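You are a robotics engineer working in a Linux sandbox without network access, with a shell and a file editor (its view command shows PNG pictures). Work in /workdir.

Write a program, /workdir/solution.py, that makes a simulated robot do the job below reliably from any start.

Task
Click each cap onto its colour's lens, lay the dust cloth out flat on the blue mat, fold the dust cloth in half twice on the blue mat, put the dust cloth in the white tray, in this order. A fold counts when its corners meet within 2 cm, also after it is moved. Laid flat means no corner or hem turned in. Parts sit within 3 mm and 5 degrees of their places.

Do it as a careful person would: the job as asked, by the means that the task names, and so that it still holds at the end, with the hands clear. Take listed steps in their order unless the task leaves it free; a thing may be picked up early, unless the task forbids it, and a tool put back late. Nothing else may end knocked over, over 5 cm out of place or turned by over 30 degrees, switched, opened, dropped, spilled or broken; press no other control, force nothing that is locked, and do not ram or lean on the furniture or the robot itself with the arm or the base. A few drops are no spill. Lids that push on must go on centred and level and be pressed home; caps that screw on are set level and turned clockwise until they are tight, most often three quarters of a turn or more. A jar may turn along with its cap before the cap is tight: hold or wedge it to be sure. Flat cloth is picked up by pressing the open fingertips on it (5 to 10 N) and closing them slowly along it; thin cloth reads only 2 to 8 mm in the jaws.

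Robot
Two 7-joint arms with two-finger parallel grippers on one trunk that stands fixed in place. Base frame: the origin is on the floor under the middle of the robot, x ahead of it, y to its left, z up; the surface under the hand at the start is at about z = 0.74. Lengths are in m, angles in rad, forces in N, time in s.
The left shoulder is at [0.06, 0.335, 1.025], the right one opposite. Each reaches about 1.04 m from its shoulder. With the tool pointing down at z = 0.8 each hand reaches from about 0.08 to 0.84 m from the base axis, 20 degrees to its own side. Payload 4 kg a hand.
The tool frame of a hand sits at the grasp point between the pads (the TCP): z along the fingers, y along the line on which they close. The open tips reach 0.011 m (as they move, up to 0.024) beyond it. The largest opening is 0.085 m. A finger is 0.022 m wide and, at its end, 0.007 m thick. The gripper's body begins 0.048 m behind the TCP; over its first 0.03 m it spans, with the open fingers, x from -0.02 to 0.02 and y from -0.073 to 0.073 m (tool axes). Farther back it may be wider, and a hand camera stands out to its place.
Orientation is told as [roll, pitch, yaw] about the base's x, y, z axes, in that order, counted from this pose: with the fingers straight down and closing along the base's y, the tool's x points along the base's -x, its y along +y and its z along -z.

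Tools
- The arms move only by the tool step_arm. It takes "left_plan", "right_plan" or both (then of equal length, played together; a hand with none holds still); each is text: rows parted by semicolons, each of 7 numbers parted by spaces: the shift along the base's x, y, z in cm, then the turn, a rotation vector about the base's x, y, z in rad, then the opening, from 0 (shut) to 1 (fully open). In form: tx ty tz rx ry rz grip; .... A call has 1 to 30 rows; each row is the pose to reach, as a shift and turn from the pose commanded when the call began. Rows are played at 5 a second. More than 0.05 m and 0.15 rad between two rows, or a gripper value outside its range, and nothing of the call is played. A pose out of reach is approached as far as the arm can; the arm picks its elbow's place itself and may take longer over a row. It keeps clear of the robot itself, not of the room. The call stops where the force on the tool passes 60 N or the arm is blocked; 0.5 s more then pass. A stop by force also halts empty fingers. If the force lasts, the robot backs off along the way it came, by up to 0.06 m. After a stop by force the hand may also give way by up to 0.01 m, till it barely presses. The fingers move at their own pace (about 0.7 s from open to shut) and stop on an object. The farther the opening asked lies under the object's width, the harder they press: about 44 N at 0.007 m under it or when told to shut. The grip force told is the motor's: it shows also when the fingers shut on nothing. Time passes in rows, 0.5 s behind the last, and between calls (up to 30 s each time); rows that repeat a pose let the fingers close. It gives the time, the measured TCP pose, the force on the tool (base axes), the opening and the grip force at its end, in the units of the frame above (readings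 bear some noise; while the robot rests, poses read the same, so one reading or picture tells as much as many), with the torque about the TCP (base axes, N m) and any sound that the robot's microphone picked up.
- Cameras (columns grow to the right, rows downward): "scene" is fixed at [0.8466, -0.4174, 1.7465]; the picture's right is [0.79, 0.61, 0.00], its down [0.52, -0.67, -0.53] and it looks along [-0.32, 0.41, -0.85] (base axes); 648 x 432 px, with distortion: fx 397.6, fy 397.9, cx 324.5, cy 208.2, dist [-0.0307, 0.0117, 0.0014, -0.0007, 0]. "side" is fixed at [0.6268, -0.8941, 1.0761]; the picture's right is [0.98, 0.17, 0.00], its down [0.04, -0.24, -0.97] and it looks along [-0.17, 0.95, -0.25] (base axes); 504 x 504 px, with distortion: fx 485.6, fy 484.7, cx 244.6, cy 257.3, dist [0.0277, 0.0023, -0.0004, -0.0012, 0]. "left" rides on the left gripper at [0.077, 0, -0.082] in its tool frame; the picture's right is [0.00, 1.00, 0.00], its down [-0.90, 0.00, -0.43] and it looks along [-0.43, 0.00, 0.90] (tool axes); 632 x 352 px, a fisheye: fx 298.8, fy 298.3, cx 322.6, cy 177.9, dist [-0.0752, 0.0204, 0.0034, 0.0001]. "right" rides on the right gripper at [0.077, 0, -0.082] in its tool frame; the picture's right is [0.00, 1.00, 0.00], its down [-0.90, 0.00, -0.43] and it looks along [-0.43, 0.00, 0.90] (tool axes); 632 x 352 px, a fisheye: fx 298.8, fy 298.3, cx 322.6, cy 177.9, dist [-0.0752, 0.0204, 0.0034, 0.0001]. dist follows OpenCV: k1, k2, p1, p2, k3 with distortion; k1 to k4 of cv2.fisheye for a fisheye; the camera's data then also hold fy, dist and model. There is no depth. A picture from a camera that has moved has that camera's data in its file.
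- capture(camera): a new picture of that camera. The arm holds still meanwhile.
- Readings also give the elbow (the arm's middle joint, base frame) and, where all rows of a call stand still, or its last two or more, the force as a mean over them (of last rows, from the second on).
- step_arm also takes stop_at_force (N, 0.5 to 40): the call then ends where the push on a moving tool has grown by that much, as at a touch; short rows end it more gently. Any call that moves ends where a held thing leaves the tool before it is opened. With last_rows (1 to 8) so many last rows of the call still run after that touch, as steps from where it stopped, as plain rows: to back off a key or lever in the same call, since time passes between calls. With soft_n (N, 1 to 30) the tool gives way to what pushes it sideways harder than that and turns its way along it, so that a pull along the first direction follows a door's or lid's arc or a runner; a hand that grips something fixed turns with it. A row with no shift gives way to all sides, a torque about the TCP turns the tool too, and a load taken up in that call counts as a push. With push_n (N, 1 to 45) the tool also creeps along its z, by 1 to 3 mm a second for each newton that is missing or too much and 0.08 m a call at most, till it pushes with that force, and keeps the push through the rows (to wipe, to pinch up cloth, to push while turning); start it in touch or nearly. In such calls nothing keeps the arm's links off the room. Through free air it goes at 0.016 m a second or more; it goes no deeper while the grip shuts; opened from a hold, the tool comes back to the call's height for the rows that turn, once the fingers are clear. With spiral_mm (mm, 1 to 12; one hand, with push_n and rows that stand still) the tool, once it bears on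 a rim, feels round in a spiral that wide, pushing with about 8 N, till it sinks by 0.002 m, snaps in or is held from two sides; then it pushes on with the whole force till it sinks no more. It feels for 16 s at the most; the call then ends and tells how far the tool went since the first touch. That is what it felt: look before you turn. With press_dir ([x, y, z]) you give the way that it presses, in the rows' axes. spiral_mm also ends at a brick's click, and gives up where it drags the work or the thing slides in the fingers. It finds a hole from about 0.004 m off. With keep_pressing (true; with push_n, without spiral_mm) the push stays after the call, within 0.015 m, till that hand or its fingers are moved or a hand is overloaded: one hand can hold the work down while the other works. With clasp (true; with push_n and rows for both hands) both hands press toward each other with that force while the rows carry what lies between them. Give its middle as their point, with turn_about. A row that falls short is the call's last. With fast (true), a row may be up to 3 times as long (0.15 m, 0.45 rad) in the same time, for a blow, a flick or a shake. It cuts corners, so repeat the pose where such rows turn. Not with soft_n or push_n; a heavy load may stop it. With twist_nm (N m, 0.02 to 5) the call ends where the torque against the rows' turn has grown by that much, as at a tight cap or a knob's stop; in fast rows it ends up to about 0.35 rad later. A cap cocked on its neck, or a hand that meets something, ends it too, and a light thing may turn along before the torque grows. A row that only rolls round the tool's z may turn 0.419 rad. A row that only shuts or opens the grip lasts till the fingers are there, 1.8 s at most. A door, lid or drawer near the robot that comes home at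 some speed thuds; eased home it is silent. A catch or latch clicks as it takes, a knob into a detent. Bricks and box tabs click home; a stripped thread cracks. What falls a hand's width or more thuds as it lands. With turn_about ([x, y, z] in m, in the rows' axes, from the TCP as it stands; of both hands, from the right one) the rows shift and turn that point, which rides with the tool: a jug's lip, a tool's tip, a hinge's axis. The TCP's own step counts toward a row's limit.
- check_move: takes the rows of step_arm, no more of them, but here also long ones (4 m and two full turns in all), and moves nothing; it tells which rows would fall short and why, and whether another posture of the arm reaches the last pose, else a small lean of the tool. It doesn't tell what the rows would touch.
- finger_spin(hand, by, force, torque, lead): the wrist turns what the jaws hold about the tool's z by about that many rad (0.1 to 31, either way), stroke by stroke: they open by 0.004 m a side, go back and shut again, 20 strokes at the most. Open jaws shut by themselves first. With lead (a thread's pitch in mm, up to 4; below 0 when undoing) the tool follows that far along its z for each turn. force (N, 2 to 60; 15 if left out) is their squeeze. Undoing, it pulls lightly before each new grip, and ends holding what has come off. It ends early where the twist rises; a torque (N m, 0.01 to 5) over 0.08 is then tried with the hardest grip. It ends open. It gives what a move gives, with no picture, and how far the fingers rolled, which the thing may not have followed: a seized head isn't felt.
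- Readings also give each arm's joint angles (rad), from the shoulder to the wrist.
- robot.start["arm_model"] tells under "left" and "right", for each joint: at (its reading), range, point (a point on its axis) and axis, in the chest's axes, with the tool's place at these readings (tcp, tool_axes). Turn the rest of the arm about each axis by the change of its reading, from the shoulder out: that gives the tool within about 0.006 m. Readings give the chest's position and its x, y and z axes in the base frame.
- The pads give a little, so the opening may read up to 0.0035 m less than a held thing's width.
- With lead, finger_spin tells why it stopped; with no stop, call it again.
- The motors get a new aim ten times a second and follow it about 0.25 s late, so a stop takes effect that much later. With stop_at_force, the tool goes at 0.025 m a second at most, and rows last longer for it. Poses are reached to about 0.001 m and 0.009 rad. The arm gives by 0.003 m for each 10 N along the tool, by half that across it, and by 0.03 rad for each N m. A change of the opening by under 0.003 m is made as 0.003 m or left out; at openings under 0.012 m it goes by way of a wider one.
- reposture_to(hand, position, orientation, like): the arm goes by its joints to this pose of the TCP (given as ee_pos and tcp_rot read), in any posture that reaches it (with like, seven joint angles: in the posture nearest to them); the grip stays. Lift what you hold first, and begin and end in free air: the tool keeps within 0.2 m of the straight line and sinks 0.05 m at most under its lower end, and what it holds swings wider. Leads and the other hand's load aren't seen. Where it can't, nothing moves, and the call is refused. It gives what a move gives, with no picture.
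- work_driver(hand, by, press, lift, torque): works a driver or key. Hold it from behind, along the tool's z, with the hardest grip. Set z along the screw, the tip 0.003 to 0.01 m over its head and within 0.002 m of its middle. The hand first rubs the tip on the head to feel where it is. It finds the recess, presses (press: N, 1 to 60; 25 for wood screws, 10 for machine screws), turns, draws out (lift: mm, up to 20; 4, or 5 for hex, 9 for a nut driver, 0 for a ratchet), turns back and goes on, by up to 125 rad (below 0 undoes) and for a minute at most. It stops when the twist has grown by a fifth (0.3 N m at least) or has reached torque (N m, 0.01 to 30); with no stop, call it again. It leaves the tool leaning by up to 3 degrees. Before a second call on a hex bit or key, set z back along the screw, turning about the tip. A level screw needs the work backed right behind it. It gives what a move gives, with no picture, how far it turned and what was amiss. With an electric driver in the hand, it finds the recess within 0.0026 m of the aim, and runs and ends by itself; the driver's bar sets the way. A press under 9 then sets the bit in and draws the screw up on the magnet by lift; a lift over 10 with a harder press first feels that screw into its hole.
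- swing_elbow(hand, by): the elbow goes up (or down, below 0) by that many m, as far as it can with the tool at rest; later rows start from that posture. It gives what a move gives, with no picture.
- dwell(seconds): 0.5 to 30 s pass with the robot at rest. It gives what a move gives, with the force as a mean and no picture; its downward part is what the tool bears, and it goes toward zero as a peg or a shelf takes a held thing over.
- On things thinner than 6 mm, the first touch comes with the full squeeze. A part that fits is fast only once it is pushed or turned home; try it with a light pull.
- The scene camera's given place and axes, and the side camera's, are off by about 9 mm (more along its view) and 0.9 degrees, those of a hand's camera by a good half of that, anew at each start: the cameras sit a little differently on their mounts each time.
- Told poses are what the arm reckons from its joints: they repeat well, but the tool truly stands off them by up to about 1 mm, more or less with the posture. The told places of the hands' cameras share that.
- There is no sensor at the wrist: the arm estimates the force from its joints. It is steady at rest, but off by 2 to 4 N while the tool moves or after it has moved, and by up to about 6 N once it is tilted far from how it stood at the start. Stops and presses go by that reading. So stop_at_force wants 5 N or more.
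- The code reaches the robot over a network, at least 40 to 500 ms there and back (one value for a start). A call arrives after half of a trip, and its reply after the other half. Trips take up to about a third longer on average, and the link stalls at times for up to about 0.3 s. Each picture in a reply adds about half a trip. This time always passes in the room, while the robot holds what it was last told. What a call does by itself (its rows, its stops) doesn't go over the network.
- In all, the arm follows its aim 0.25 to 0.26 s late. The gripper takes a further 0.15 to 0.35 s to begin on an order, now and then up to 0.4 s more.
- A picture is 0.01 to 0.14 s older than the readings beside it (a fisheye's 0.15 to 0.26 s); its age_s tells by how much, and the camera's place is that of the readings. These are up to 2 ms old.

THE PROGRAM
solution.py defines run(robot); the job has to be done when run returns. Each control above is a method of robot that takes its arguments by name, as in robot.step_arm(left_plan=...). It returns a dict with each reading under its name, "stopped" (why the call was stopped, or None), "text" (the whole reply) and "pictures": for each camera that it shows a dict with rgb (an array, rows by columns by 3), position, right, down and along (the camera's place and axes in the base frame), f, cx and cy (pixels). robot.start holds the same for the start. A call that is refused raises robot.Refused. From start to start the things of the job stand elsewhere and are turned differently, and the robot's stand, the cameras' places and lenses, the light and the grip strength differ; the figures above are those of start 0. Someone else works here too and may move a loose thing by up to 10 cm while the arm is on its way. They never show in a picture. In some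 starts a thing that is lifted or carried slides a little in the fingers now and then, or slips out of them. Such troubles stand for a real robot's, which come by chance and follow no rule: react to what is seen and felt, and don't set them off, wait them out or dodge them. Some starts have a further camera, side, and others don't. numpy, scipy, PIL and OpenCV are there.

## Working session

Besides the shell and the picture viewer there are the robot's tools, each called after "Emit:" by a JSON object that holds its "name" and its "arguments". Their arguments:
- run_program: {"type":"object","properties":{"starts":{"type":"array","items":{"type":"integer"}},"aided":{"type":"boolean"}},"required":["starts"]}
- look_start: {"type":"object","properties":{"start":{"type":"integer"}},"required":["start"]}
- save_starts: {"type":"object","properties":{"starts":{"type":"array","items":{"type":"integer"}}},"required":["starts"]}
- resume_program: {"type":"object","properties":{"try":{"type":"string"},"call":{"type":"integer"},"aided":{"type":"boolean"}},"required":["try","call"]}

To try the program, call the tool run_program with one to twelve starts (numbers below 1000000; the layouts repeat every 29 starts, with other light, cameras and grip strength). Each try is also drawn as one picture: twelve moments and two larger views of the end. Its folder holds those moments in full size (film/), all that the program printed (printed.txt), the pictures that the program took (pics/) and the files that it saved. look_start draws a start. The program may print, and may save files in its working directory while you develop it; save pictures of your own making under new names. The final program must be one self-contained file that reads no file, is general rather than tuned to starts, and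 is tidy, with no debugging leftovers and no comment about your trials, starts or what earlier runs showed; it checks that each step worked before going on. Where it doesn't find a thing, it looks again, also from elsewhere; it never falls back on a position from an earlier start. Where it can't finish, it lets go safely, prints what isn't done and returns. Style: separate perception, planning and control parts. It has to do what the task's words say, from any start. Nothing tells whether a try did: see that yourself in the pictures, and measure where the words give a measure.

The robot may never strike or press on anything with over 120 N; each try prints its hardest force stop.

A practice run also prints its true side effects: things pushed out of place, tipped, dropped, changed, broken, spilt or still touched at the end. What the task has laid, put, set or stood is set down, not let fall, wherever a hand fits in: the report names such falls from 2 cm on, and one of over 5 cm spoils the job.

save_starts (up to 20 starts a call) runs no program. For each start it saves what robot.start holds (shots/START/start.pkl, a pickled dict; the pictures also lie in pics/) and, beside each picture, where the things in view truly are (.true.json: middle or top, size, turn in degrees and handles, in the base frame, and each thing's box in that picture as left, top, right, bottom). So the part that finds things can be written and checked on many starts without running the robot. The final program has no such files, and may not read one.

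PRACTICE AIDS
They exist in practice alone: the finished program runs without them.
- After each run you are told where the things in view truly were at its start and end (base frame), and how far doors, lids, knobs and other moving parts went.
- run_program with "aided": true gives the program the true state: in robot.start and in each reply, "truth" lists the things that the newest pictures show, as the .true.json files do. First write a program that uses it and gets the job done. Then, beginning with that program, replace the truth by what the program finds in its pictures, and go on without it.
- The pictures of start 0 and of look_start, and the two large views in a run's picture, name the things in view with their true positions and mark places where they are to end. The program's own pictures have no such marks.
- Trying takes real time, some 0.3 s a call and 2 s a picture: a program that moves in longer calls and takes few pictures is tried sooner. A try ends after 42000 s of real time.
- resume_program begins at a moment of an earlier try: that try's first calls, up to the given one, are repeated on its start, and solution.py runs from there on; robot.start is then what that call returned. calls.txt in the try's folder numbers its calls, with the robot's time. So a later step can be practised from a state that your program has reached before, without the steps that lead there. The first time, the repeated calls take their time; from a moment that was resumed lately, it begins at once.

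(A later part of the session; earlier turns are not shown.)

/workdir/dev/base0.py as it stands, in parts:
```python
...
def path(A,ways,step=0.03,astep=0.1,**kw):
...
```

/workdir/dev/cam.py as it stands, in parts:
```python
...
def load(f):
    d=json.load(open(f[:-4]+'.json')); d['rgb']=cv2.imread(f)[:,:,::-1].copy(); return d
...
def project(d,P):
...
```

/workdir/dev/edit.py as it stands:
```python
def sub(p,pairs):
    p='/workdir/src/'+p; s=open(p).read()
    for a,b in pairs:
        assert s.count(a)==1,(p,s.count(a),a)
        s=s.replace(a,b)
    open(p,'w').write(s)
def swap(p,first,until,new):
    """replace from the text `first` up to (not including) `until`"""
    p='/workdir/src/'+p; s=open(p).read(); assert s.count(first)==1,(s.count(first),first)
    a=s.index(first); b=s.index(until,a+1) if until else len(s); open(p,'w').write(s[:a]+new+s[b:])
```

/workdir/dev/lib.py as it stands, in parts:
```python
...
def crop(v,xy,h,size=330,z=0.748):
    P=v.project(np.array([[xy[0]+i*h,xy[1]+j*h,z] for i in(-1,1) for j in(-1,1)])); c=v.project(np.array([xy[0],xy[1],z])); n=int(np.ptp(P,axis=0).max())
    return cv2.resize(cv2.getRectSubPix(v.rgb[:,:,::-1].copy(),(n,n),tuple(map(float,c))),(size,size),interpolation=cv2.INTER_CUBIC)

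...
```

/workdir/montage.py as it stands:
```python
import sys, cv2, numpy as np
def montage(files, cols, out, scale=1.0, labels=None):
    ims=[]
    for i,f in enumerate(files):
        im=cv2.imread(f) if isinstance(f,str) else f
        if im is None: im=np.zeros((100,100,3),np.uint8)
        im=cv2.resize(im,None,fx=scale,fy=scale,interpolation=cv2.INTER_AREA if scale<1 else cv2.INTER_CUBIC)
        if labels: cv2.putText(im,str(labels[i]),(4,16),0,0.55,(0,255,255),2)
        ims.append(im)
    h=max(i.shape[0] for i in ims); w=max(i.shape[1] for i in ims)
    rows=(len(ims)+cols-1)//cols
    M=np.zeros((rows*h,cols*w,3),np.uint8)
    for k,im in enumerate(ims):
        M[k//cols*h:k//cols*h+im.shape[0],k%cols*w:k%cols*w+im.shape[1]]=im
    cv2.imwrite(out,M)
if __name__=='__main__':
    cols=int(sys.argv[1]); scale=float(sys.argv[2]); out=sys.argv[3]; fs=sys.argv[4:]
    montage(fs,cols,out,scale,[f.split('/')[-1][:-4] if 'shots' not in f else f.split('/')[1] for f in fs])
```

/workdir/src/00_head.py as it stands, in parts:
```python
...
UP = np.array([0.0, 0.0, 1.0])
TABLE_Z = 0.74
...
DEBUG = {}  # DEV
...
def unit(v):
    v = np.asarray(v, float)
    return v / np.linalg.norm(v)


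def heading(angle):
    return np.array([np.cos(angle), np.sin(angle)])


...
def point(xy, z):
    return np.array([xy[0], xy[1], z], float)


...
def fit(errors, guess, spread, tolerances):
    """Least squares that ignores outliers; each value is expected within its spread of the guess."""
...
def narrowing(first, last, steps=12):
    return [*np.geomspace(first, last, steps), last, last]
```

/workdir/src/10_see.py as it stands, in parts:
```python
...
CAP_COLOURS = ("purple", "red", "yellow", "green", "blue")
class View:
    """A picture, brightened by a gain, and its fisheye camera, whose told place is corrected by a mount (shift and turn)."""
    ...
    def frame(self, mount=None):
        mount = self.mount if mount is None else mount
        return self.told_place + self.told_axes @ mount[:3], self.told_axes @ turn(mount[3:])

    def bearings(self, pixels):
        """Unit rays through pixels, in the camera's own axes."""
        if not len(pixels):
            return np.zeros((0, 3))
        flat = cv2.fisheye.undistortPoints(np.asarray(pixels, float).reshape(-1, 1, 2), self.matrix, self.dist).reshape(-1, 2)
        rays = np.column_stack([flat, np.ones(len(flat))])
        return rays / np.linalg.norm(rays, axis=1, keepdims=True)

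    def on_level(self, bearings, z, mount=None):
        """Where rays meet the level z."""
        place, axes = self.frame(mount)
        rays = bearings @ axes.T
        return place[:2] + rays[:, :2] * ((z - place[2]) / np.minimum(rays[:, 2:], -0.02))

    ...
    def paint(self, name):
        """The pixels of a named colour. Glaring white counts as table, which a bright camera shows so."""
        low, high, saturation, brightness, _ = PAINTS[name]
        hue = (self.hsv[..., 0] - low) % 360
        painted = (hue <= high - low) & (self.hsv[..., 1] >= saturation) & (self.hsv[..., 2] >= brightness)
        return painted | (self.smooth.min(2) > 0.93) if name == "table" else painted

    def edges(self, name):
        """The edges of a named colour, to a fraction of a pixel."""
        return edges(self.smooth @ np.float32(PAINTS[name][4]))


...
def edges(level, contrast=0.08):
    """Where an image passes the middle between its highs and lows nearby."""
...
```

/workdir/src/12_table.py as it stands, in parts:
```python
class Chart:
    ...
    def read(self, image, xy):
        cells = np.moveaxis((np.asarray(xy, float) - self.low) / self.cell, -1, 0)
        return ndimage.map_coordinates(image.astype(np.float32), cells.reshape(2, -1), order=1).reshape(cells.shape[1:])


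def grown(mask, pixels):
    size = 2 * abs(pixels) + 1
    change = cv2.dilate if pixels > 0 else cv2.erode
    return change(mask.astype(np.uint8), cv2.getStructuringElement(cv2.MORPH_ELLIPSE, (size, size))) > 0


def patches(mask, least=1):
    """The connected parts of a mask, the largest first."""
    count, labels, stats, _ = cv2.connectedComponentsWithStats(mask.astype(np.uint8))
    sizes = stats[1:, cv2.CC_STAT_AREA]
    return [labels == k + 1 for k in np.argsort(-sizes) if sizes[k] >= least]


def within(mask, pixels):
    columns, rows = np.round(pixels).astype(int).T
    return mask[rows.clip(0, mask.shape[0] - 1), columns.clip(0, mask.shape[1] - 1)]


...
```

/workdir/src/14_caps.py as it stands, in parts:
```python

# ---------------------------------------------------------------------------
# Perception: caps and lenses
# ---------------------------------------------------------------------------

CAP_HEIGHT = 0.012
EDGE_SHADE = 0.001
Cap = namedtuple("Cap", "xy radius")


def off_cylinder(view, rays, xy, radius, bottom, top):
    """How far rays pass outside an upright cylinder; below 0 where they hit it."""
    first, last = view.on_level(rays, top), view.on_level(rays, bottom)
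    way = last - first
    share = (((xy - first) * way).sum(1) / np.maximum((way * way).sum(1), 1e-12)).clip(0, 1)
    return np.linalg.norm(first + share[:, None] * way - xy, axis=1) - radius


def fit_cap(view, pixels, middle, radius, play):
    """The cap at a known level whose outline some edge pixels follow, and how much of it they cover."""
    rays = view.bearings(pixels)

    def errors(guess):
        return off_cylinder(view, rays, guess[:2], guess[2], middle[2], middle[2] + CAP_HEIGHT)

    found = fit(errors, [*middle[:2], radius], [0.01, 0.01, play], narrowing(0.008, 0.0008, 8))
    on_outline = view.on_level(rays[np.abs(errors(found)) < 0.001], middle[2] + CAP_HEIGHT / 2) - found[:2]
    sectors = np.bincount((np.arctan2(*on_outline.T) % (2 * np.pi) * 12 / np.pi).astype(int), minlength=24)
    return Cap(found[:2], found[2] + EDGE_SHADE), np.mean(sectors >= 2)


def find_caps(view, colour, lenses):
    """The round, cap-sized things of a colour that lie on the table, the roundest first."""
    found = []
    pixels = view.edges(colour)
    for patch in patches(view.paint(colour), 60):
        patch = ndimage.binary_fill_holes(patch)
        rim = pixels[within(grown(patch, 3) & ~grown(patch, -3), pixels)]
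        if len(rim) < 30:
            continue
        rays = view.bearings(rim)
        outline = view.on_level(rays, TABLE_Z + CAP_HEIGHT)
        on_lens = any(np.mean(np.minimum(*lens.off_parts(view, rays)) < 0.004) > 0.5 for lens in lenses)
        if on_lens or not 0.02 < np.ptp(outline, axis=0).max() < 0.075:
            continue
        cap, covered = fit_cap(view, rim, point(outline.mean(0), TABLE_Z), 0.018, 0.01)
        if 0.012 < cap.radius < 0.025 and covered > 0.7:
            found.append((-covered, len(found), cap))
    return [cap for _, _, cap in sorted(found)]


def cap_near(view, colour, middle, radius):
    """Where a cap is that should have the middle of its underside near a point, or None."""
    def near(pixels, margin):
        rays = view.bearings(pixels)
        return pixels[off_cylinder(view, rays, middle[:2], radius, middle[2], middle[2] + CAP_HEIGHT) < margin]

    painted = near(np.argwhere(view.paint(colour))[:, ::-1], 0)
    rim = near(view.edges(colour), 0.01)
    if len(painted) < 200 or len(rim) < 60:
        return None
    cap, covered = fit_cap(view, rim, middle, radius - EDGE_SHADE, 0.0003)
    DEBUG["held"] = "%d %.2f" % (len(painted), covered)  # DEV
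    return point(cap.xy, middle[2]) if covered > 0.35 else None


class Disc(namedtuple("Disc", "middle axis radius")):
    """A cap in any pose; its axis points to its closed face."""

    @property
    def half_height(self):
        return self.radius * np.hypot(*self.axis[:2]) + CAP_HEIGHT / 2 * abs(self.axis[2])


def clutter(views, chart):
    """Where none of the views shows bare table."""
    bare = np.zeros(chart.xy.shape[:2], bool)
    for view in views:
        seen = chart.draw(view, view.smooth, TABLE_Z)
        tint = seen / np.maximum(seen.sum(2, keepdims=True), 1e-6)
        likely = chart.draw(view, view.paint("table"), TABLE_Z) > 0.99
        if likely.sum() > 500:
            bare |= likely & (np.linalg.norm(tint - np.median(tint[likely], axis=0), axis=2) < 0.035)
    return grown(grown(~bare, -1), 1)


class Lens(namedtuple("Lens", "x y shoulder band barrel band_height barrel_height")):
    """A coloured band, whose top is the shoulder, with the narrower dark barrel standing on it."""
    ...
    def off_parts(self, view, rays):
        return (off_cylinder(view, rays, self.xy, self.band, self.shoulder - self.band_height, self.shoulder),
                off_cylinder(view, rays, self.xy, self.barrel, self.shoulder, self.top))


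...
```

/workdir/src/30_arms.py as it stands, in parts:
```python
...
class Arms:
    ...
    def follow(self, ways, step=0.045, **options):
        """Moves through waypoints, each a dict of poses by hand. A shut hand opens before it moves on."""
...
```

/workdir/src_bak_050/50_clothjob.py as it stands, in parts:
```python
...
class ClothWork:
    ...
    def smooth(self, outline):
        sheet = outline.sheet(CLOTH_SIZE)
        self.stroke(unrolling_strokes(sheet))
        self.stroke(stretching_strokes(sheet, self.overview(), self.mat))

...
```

```bash
cd /workdir && for d in runs/200_*; do echo $d; grep -v "^  left" $d/log.txt | sed 's/  took yaw//; s/tilt//; s/merits/m/' | cut -c1-170; done
```

```text
runs/200_start322
 -2.1  0.3 -> -1.00 up -0.27 m 8 -0 0.0440 [-0.9 0.1 0.6]
blue 0 want [513 -364 746] true [503 -399 746] 180 -47.0000
 -3.1  0.6 -> -1.00 up 0.03 m 8 -4 0.0440 [0.1 0.0 0.6]
blue 1 want [513 -364 762] true [517 -363 762] 90 0.0000
 1.6  -0.3 -> 0.60 up 0.78 m 9 8 0.0440 [0.3 0.4 0.1]
blue 2 want [513 -364 746] true [506 -364 746] 0 -40.0000
 -0.9  0.6 -> -1.00 up 0.03 m 8 -2 0.0440 [0.9 -0.4 0.5]
blue 3 want [513 -364 762] true [523 -363 762] 90 179.0000
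 1.9  0.6 -> -1.00 up 0.03 m 8 6 0.0320 [-0.1 -0.4 0.3]
red 0 want [493 -482 757] true [486 -480 756] 90 -11.0000
 1.4  -0.6 -> 0.60 up 0.93 m 8 8 0.0320 [-0.3 0.0 0.5]
red 1 want [493 -482 746] true [493 -483 746] 180 48.0000
 -1.7  0.6 -> -1.00 up 0.03 m 8 9 0.0320 [-0.8 -0.0 0.2]
red 2 want [493 -482 757] true [489 -481 756] 90 -12.0000
 1.4  -0.6 -> 0.60 up 0.93 m 8 8 0.0316 [-0.3 -0.1 0.2]
red 3 want [493 -482 746] true [492 -485 746] 0 -85.0000
runs/200_start323
 -0.3  0.6 -> -1.00 up 0.03 m 9 8 0.0397 [0.5 -0.3 1.1]
green 0 want [497 -564 760] true [495 -563 760] 90 -12.0000
 1.4  -0.6 -> 0.60 up 0.93 m 8 8 0.0400 [-0.5 -0.4 -0.5]
CRASH Traceback (most recent call last):
  File "solution.py", line 2269, in run
    t=truth(r).get(colour+' lens cap'); log(colour,q,'want',disc.middle,'true',np.array(t['centre']),t[''],t['yaw'])
                                                                                        ~^^^^^^^^^^
TypeError: 'NoneType' object is not subscriptable

runs/200_start324
 -1.1  0.3 -> -1.00 up -0.27 m 9 8 0.0400 [-0.2 0.1 0.8]
green 0 want [496 -534 746] true [497 -566 746] 180 25.0000
 0.9  0.6 -> -1.00 up 0.03 m 8 6 0.0396 [0.4 -0.5 0.9]
green 1 want [496 -534 760] true [494 -534 760] 90 169.0000
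 1.4  -0.6 -> 0.60 up 0.93 m 8 8 0.0400 [-0.1 0.3 0.8]
green 2 want [496 -534 746] true [495 -538 746] 0 85.0000
 -0.7  0.6 -> -1.00 up 0.03 m 8 9 0.0396 [0.6 0.6 0.2]
  STEP t=185.1  (right hand out of reach, approached as far as the arm can: row 11 (row 11: joint 7 at its end (1 is at the shoulder); short by 0.002 m and 0.122 rad) rig
CRASH Traceback (most recent call last):
  File "solution.py", line 2268, in run
    A.travel({h:p}); A.note(robot.dwell(seconds=0.5)); r=robot.capture(camera=h); pics.append(r['pictures'][h])
    ~~~~~~~~^^^^^^^
  File "solution.py", line 1466, in travel
    self.play({hand: [between(self.pose(hand), goal, k / count, rolls[hand]) for k in range(1, count + 1)]
    ~~~~~~~~~^^^^^^^^^^^^^^^^^^^^^^^^^^^^^^^^^^^^^^^^^^^^^^^^^^^^^^^^^^^^^^^^^^^^^^^^^^^^^^^^^^^^^^^^^^^^^
               for hand, goal in goals.items()}, **options)
               ^^^^^^^^^^^^^^^^^^^^^^^^^^^^^^^^^^^^^^^^^^^^
  File "solution.py", line 1433, in play
    raise Trouble("an arm could not go on")
<run_path>.Trouble: an arm could not go on

runs/200_start325
 -0.9  0.3 -> -1.00 up -0.27 m 9 8 0.0396 [-0.2 0.5 0.5]
green 0 want [495 -607 746] true [489 -638 746] 180 116.0000
 0.7  0.6 -> -1.00 up 0.03 m 9 7 0.0400 [0.1 -0.2 0.7]
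green 1 want [495 -607 760] true [509 -582 746] 180 -56.0000
 1.4  -0.3 -> 0.60 up 0.78 m 5 9 0.0400 [0.5 0.5 0.6]
  STEP t=111.8 stopped in row 1 (right hand): the force on the tool changed by as much as was asked; the commanded pose now l  r [0.4912, -0.617, 0.7746] F[2.6, 1.2, 2.3]
green 2 want [495 -607 746] true [500 -599 746] 180 -72.0000
 -0.7  0.3 -> -1.00 up -0.27 m 9 9 0.0400 [0.0 0.5 0.3]
CRASH Traceback (most recent call last):
  File "solution.py", line 2269, in run
    t=truth(r).get(colour+' lens cap'); log(colour,q,'want',disc.middle,'true',np.array(t['centre']),t[''],t['yaw'])
                                                                                        ~^^^^^^^^^^
TypeError: 'NoneType' object is not subscriptable

runs/200_start326
 -1.3  0.3 -> -1.00 up -0.27 m 9 8 0.0276 [-0.3 0.1 0.4]
purple 0 want [493 -618 746] true [490 -648 746] 180 87.0000
 0.7  0.6 -> -1.00 up 0.03 m 9 7 0.0000 [-0.2 -0.2 0.3]
purple 1 want [493 -618 754] true [467 -745 746] 180 91.0000
 1.4  -0.6 -> 0.60 up 0.93 m 8 9 0.0280 [-0.9 0.4 0.3]
  STEP t=122.2 stopped in row 1 (right hand): the force on the tool changed by as much as was asked; the commanded pose now l  r [0.4873, -0.6316, 0.772] F[-0.3, 0.9, 0.2
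purple 2 want [493 -618 746] true [499 -604 746] 180 81.0000
 -0.1  0.6 -> -1.00 up 0.03 m 7 9 0.0280 [-0.5 0.7 1.0]
purple 3 want [493 -618 754] true [496 -617 754] 90 -12.0000
 1.3  0.6 -> -1.00 up 0.03 m 9 -0 0.0360 [-0.5 0.2 0.4]
yellow 0 want [669 -502 759] true [665 -500 758] 90 -11.0000
 1.4  -0.3 -> 0.60 up 0.78 m 9 9 0.0360 [-0.2 -0.4 -0.6]
CRASH Traceback (most recent call last):
  File "solution.py", line 2269, in run
    t=truth(r).get(colour+' lens cap'); log(colour,q,'want',disc.middle,'true',np.array(t['centre']),t[''],t['yaw'])
                                                                                        ~^^^^^^^^^^
TypeError: 'NoneType' object is not subscriptable

runs/200_start327
 0.5  0.6 -> -1.00 up 0.03 m 8 -7 0.0360 [-0.1 -0.4 0.3]
  STEP t=42.0 stopped in row 1 (right hand): the force on the tool changed by as much as was asked; the commanded pose now l  r [0.6424, -0.3685, 0.7738] F[-3.8, 4.5, 1.6
yellow 0 want [638 -350 759] true [634 -350 758] 90 -169.0000
 1.8  -0.6 -> 0.60 up 0.93 m 9 3 0.0360 [-0.9 -1.0 0.0]
yellow 1 want [638 -350 746] true [642 -407 746] 180 100.0000
 -2.7  -0.3 -> 0.60 up -0.62 m 8 7 0.0360 [0.1 -0.3 0.7]
yellow 2 want [638 -350 746] true [642 -342 746] 180 -35.0000
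 0.3  0.6 -> -1.00 up 0.03 m 8 -6 0.0357 [0.2 -0.5 0.4]
  STEP t=150.4 stopped in row 1 (right hand): the force on the tool changed by as much as was asked; the commanded pose now l  r [0.6421, -0.3696, 0.7736] F[-2.0, 1.8, 0.
yellow 3 want [638 -350 759] true [641 -323 746] 180 -161.0000
 -2.3  0.3 -> -1.00 up -0.27 m 9 8 0.0435 [-0.4 0.3 0.7]
CRASH Traceback (most recent call last):
  File "solution.py", line 2269, in run
    t=truth(r).get(colour+' lens cap'); log(colour,q,'want',disc.middle,'true',np.array(t['centre']),t[''],t['yaw'])
                                                                                        ~^^^^^^^^^^
TypeError: 'NoneType' object is not subscriptable
```

```bash
cd /workdir && cat > dev/u1.py <<'E'
exec(open('/workdir/dev/lib.py').read())
rows=[]
for f in sorted(glob.glob('runs/200_*/data.pkl')):
    for d in pickle.load(open(f,'rb'))[:6:1][-3:]:
        row=[]
        for p in d['pics']:
            v=View(p,d['mount'],d['gain']); v.rgb=p['rgb']; c=d['true']['centre']; row.append(crop(v,c,0.028,140,c[2]))
        im=np.hstack(row); cv2.putText(im,'%s %s'%(f[14:17],d['true']['tilt']),(2,12),0,0.45,(0,0,0),1); rows.append(im)
rows=rows[:len(rows)//2*2]; n=len(rows)//2
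cv2.imwrite('v/m.png',np.hstack([np.vstack(rows[:n]),np.vstack(rows[n:])]))
E
python3 dev/u1.py; python3 montage.py 2 0.8 v/m2.png $(ls runs/200_start323/pics/*.png | tail -4)
```

```text
(no output)
```

View /workdir/v/m.png

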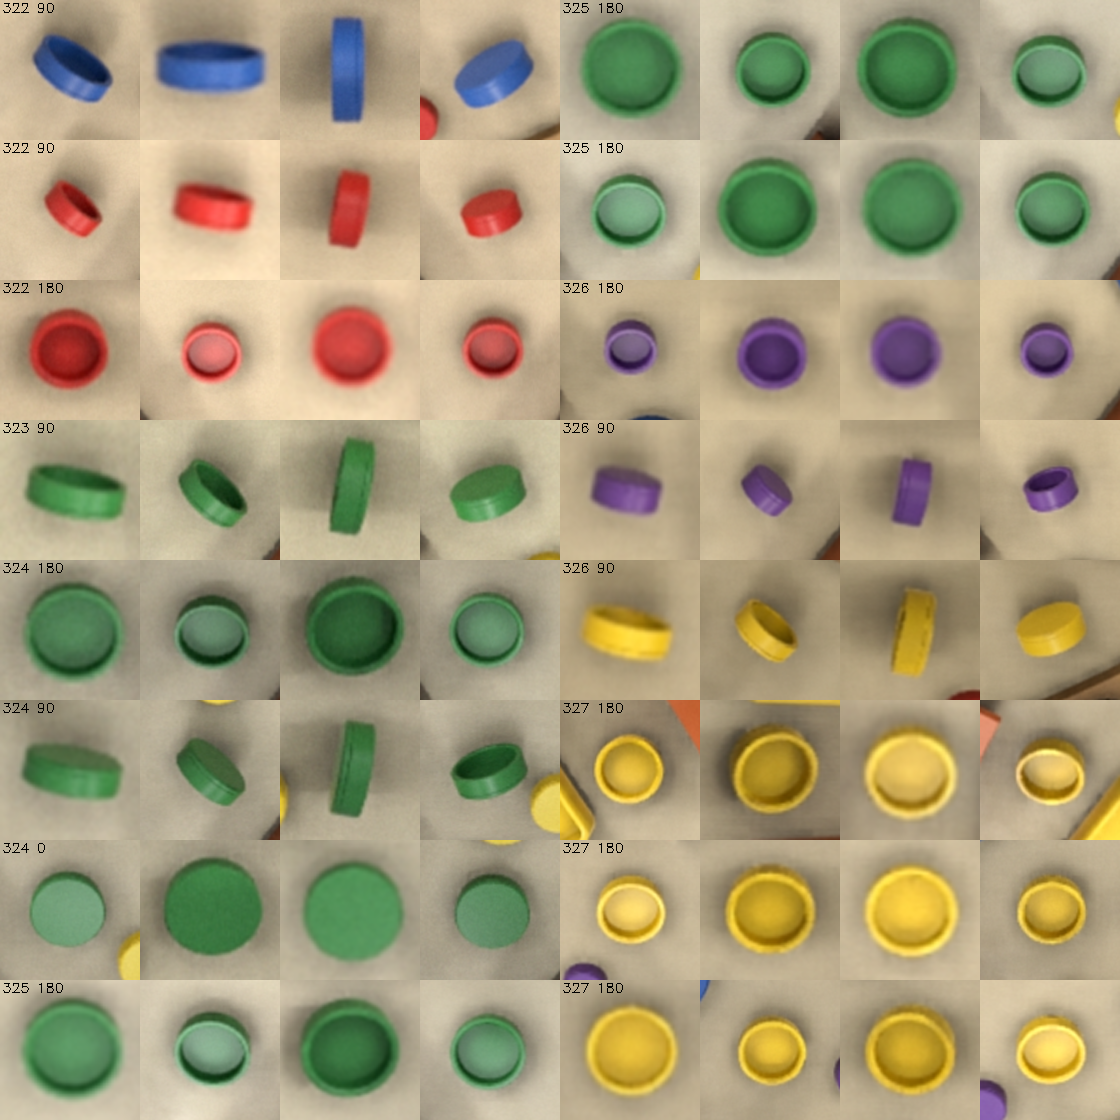

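View /workdir/v/m2.png

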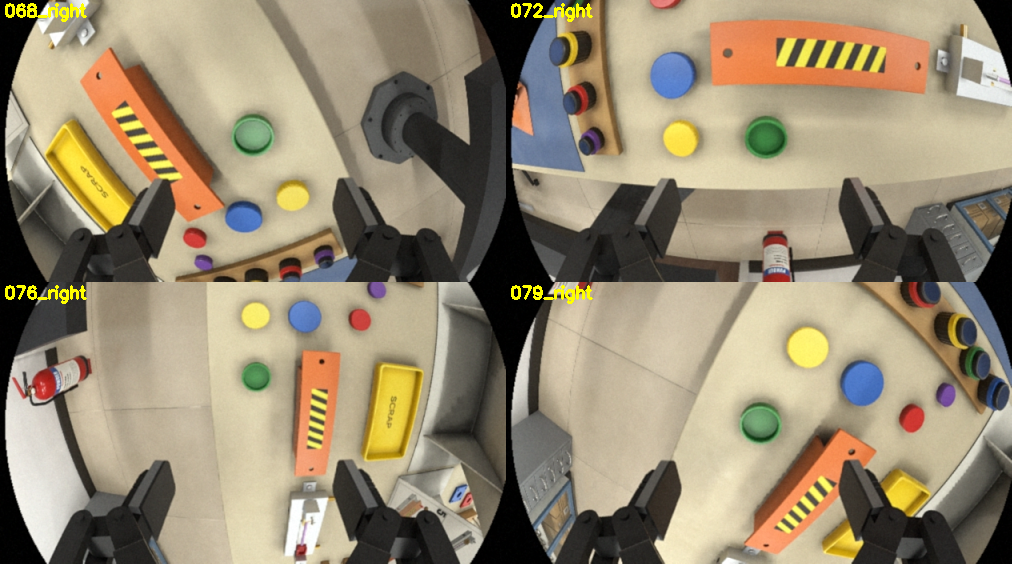

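```bash
cd /workdir && python3 - <<'E'
import sys; sys.path.insert(0,'dev')
from edit import sub,swap
swap('14_caps.py','def find_caps(','def cap_near(','''def cap_rims(view, colour, lenses):
    """The edge pixels of each cap-sized thing of a colour that is no lens."""
    pixels = view.edges(colour)
    for patch in patches(view.paint(colour), 60):
        patch = ndimage.binary_fill_holes(patch)
        rim = pixels[within(grown(patch, 3) & ~grown(patch, -3), pixels)]
        if len(rim) < 30:
            continue
        rays = view.bearings(rim)
        on_lens = any(np.mean(np.minimum(*lens.off_parts(view, rays)) < 0.004) > 0.5 for lens in lenses)
        if not on_lens and 0.02 < np.ptp(view.on_level(rays, TABLE_Z + CAP_HEIGHT), axis=0).max() < 0.075:
            yield rim


def find_caps(view, colour, lenses):
    """The round, cap-sized things of a colour that lie on the table, the roundest first."""
    found = []
    for rim in cap_rims(view, colour, lenses):
        outline = view.on_level(view.bearings(rim), TABLE_Z + CAP_HEIGHT)
        cap, covered = fit_cap(view, rim, point(outline.mean(0), TABLE_Z), 0.018, 0.01)
        if 0.012 < cap.radius < 0.025 and covered > 0.7:
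            found.append((-covered, len(found), cap))
    return [cap for _, _, cap in sorted(found)]


''')
swap('14_caps.py','class Disc(','def clutter(','')
open('src/15_fallen.py','w').write('''

# ---------------------------------------------------------------------------
# Perception: a cap that has fallen
# ---------------------------------------------------------------------------

PLAIN_FACE = 0.03


class Disc(namedtuple("Disc", "middle axis radius")):
    """A cap in any pose; its axis points to its closed face."""

    @property
    def half_height(self):
        return self.radius * np.hypot(*self.axis[:2]) + CAP_HEIGHT / 2 * abs(self.axis[2])

    @property
    def lies_right(self):
        return self.axis[2] > 0.99 and self.middle[2] < TABLE_Z + CAP_HEIGHT

    def off(self, view, rays):
        """How far rays pass outside it; below 0 where they hit it."""
        place, axes = view.frame()
        rays = rays @ axes.T
        across = np.cross(rays, self.axis)
        slant = np.linalg.norm(across, axis=1) + 1e-9
        wide, high = (np.abs(way @ (self.middle - place)) / slant for way in (across, np.cross(across, rays)))
        cos, sin = heading(np.linspace(0, np.pi / 2, 12))[..., None]
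        return (wide * cos + (high - slant * CAP_HEIGHT / 2) * sin - self.radius * np.hypot(cos, rays @ self.axis * sin)).max(0)

    def confirmed(self, view, rays):
        """The share of its outline that some rays graze."""
        place, axes = view.frame()
        middle = unit((self.middle - place) @ axes)
        return share_round((rays[np.abs(self.off(view, rays)) < 0.0012] - middle)[:, :2])

    def wrong_way_round(self, view):
        """Above 0 where a view shows a hollow in the closed face or none in the open one; the more so, the more it faces them."""
        facing = unit(view.frame()[0] - self.middle) @ self.axis
        rings = np.hstack([size * heading(np.arange(0, 2 * np.pi, 0.2)) for size in np.linspace(0.5, 1, 6)]).T
        face = self.middle + np.sign(facing) * CAP_HEIGHT / 2 * self.axis
        pixels = view.project(face + (self.radius - 0.003) * rings @ np.linalg.svd([self.axis])[2][1:])
        light, plane = within(view.smooth.sum(2), pixels), np.column_stack([rings, np.ones(len(rings))])
        uneven = np.std(light - plane @ np.linalg.lstsq(plane, light, rcond=None)[0]) / light.mean()
        DEBUG.setdefault("faces", []).append("%.2f:%.3f" % (facing, uneven))  # DEV
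        return facing ** 3 * np.clip(uneven / PLAIN_FACE - 1, -0.5, 0.5)


def fit_disc(sightings, guess):
    """The disc near a guess whose outline the rays of some views follow."""
    def disc(values):
        return Disc(values[:3], unit(values[3:6]), values[6])

    def errors(values):
        return np.concatenate([disc(values).off(view, rays[::3]) for view, rays in sightings])

    return disc(fit(errors, np.hstack(guess), [0.01] * 3 + [0.5] * 3 + [0.001], narrowing(0.012, 0.001, 7)))


def find_disc(views, colour, radius, lenses):
    """The cap in any pose that most of the views confirm, or None."""
    level = TABLE_Z + radius
    seen = [(view, rays, view.on_level(rays, level).mean(0))
            for view in views for rays in map(view.bearings, cap_rims(view, colour, lenses))]
    found = []
    for _, _, place in seen:
        sightings = [(view, rays) for view, rays, xy in seen if np.linalg.norm(xy - place) < 0.04]
        for axis in (UP, *(point(heading(angle), 0.3) for angle in np.arange(6) * np.pi / 3)):
            disc = fit_disc(sightings, Disc(point(place, level), axis, radius))
            shares = {view: share for view, rays in sightings if (share := disc.confirmed(view, rays)) > 0.65}
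            if len(shares) > len(views) / 2 and abs(disc.radius - radius) < 0.003 and -0.01 < disc.middle[2] - TABLE_Z < 0.08:
                found.append((sum(shares.values()), len(found), disc, shares))
    if not found:
        return None
    _, _, disc, confirming = max(found)
    DEBUG["faces"] = ["%.2f" % s for s in confirming.values()]  # DEV
    flipped = sum(map(disc.wrong_way_round, confirming)) > 0
    return Disc(disc.middle, -disc.axis if flipped else disc.axis, disc.radius + EDGE_SHADE)
''')
sub('14_caps.py',[('''    sectors = np.bincount((np.arctan2(*on_outline.T) % (2 * np.pi) * 12 / np.pi).astype(int), minlength=24)
    return Cap(found[:2], found[2] + EDGE_SHADE), np.mean(sectors >= 2)
''','''    return Cap(found[:2], found[2] + EDGE_SHADE), share_round(on_outline)
'''),('def fit_cap(','''def share_round(offsets):
    """The share of a full turn round a middle in which some offsets from it lie."""
    sectors = np.bincount((np.arctan2(*offsets.T) % (2 * np.pi) * 12 / np.pi).astype(int), minlength=24)
    return np.mean(sectors >= 2)


def fit_cap(''')])
E
cat > dev/u2.py <<'E'
exec(open('/workdir/dev/lib.py').read())
import time
def show(q,d):
    if q is None: return 'None'
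    return '%s t%3.0f r%.1f'%(np.round(1000*(q.middle-d['true']['centre'])).astype(int),np.degrees(np.arccos(q.axis[2])),1000*(q.radius-max(d['true']['size'])/2))
for f in sorted(glob.glob('runs/%s_*/data.pkl'%sys.argv[1])):
    for d in pickle.load(open(f,'rb')):
        V=[View(p,d['mount'],d['gain']) for p in d['pics']]; L=[Lens(*l) for l in d['lenses']]; c=d['colour']; r=L[CAP_COLOURS.index(c)].band
        far=[v for v in V if v.told_place[2]>1.0]; near=[v for v in V if v.told_place[2]<1.0]
        t=time.time(); a=find_disc(far,c,r,L); s=DEBUG.get('faces',[''])[0]; b=find_disc(near,c,r,L)
        print(f[14:17],c[:3],d['true']['tilt'],'| far',show(a,d),s,'| near',show(b,d),*DEBUG['faces'],'%.1fs'%(time.time()-t))
E
python3 dev/u2.py 200
```

```text
322 blu 180 | far [ 1  5 11] t166 r0.2 1.00 | near [-1  1  1] t173 r0.7 0.88 1.00 0.82:0.150 0.99:0.163 0.5s
322 blu 90 | far [ 1 -4  0] t107 r0.9 0.71 | near [ 0  1 -1] t 88 r0.6 1.00 1.00 0.03:0.138 -0.35:0.153 0.5s
322 blu 0 | far [ 0  3 10] t  8 r0.1 1.00 | near None 1.00 1.00:0.012 0.5s
322 blu 90 | far [ 1  0 -1] t114 r0.8 0.96 | near [0 2 0] t 91 r0.6 1.00 1.00 0.96 0.37:0.182 0.03:0.075 -0.37:0.031 0.5s
322 red 90 | far [ 1  0 -1] t111 r1.0 0.75 | near [1 1 0] t 89 r0.5 1.00 0.79 0.92 -0.29:0.164 -0.07:0.100 0.43:0.034 0.7s
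322 red 180 | far [1 3 8] t170 r0.7 1.00 | near [1 1 1] t178 r0.5 0.79 1.00 0.79 0.90:0.137 0.93:0.150 0.91:0.151 0.7s
322 red 90 | far None 0.79 | near [ 0  1 -1] t 89 r0.6 1.00 1.00 0.33:0.020 -0.38:0.165 0.8s
322 red 0 | far [0 3 7] t 10 r0.5 1.00 | near [0 1 0] t  1 r0.5 0.79 0.96 0.83 0.92:0.012 0.91:0.007 0.91:0.010 0.8s
323 gre 90 | far [ 2 -2 -1] t115 r0.9 0.88 | near [2 0 1] t 89 r0.4 1.00 0.88 1.00 -0.32:0.157 -0.06:0.175 0.43:0.030 0.5s
324 gre 180 | far [ 2  2 10] t165 r0.3 1.00 | near [ 2 -1  1] t178 r0.5 1.00 0.88 1.00 0.84:0.209 0.89:0.166 0.96:0.189 0.5s
324 gre 90 | far [ 0 -4 -1] t110 r0.8 0.79 | near [1 0 0] t 90 r0.4 1.00 1.00 -0.33:0.023 0.42:0.168 0.5s
324 gre 0 | far [1 2 9] t 10 r0.2 1.00 | near [ 1 -1  0] t  2 r0.4 1.00 0.83 0.88 0.92:0.014 0.91:0.024 0.89:0.015 0.5s
325 gre 180 | far [ 1  3 10] t165 r0.3 1.00 | near [1 0 1] t176 r0.5 0.96 0.88 1.00 0.83:0.203 0.87:0.154 0.97:0.185 0.5s
325 gre 180 | far [ 0  2 10] t175 r0.4 1.00 | near [1 1 1] t177 r0.6 0.79 0.83 1.00 0.93:0.157 0.93:0.140 0.82:0.185 0.5s
325 gre 180 | far [ 1  3 12] t130 r0.6 1.00 | near [1 1 1] t177 r0.5 0.96 0.83 0.88 0.87:0.173 0.93:0.133 0.91:0.168 0.5s
326 pur 180 | far [-2  1  7] t166 r0.7 1.00 | near [-2 -1  0] t176 r0.6 1.00 0.92 0.96 0.82:0.233 0.87:0.158 0.96:0.141 0.5s
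326 pur 180 | far [-2  3  6] t171 r0.6 1.00 | near [-2  0  1] t178 r0.5 0.75 0.96 0.75 0.67:0.334 0.73:0.235 0.97:0.148 0.5s
326 pur 180 | far [-2  0  7] t120 r0.8 1.00 | near [-1 -1  1] t177 r0.6 1.00 1.00 0.88 0.85:0.186 0.92:0.127 0.92:0.168 0.5s
326 pur 90 | far None 1.00 | near [-1 -1  0] t 90 r0.5 0.92 1.00 1.00 0.32:0.016 0.07:0.032 -0.44:0.120 0.5s
326 yel 90 | far [-2 -2  0] t114 r1.1 0.83 | near [-1 -1  0] t 89 r0.5 0.96 0.83 1.00 -0.34:0.083 -0.08:0.066 0.45:0.015 3.2s
327 yel 90 | far [ 1 -1 -1] t116 r1.0 1.00 | near [0 0 0] t 90 r0.6 1.00 0.88 1.00 0.42:0.069 -0.09:0.050 -0.35:0.016 2.1s
327 yel 180 | far [0 2 8] t173 r0.5 1.00 | near [ 0 -1  2] t168 r0.5 1.00 0.67 0.99:0.122 0.77:0.170 2.1s
327 yel 180 | far [ 1  2 10] t127 r0.8 1.00 | near [0 0 0] t177 r0.6 1.00 0.75 0.83 0.86:0.116 0.91:0.132 0.93:0.114 2.1s
327 yel 180 | far [ 1  2 10] t128 r0.7 1.00 | near [0 0 1] t173 r0.7 0.75 0.96 1.00 0.97:0.091 0.87:0.130 0.80:0.118 2.1s
```

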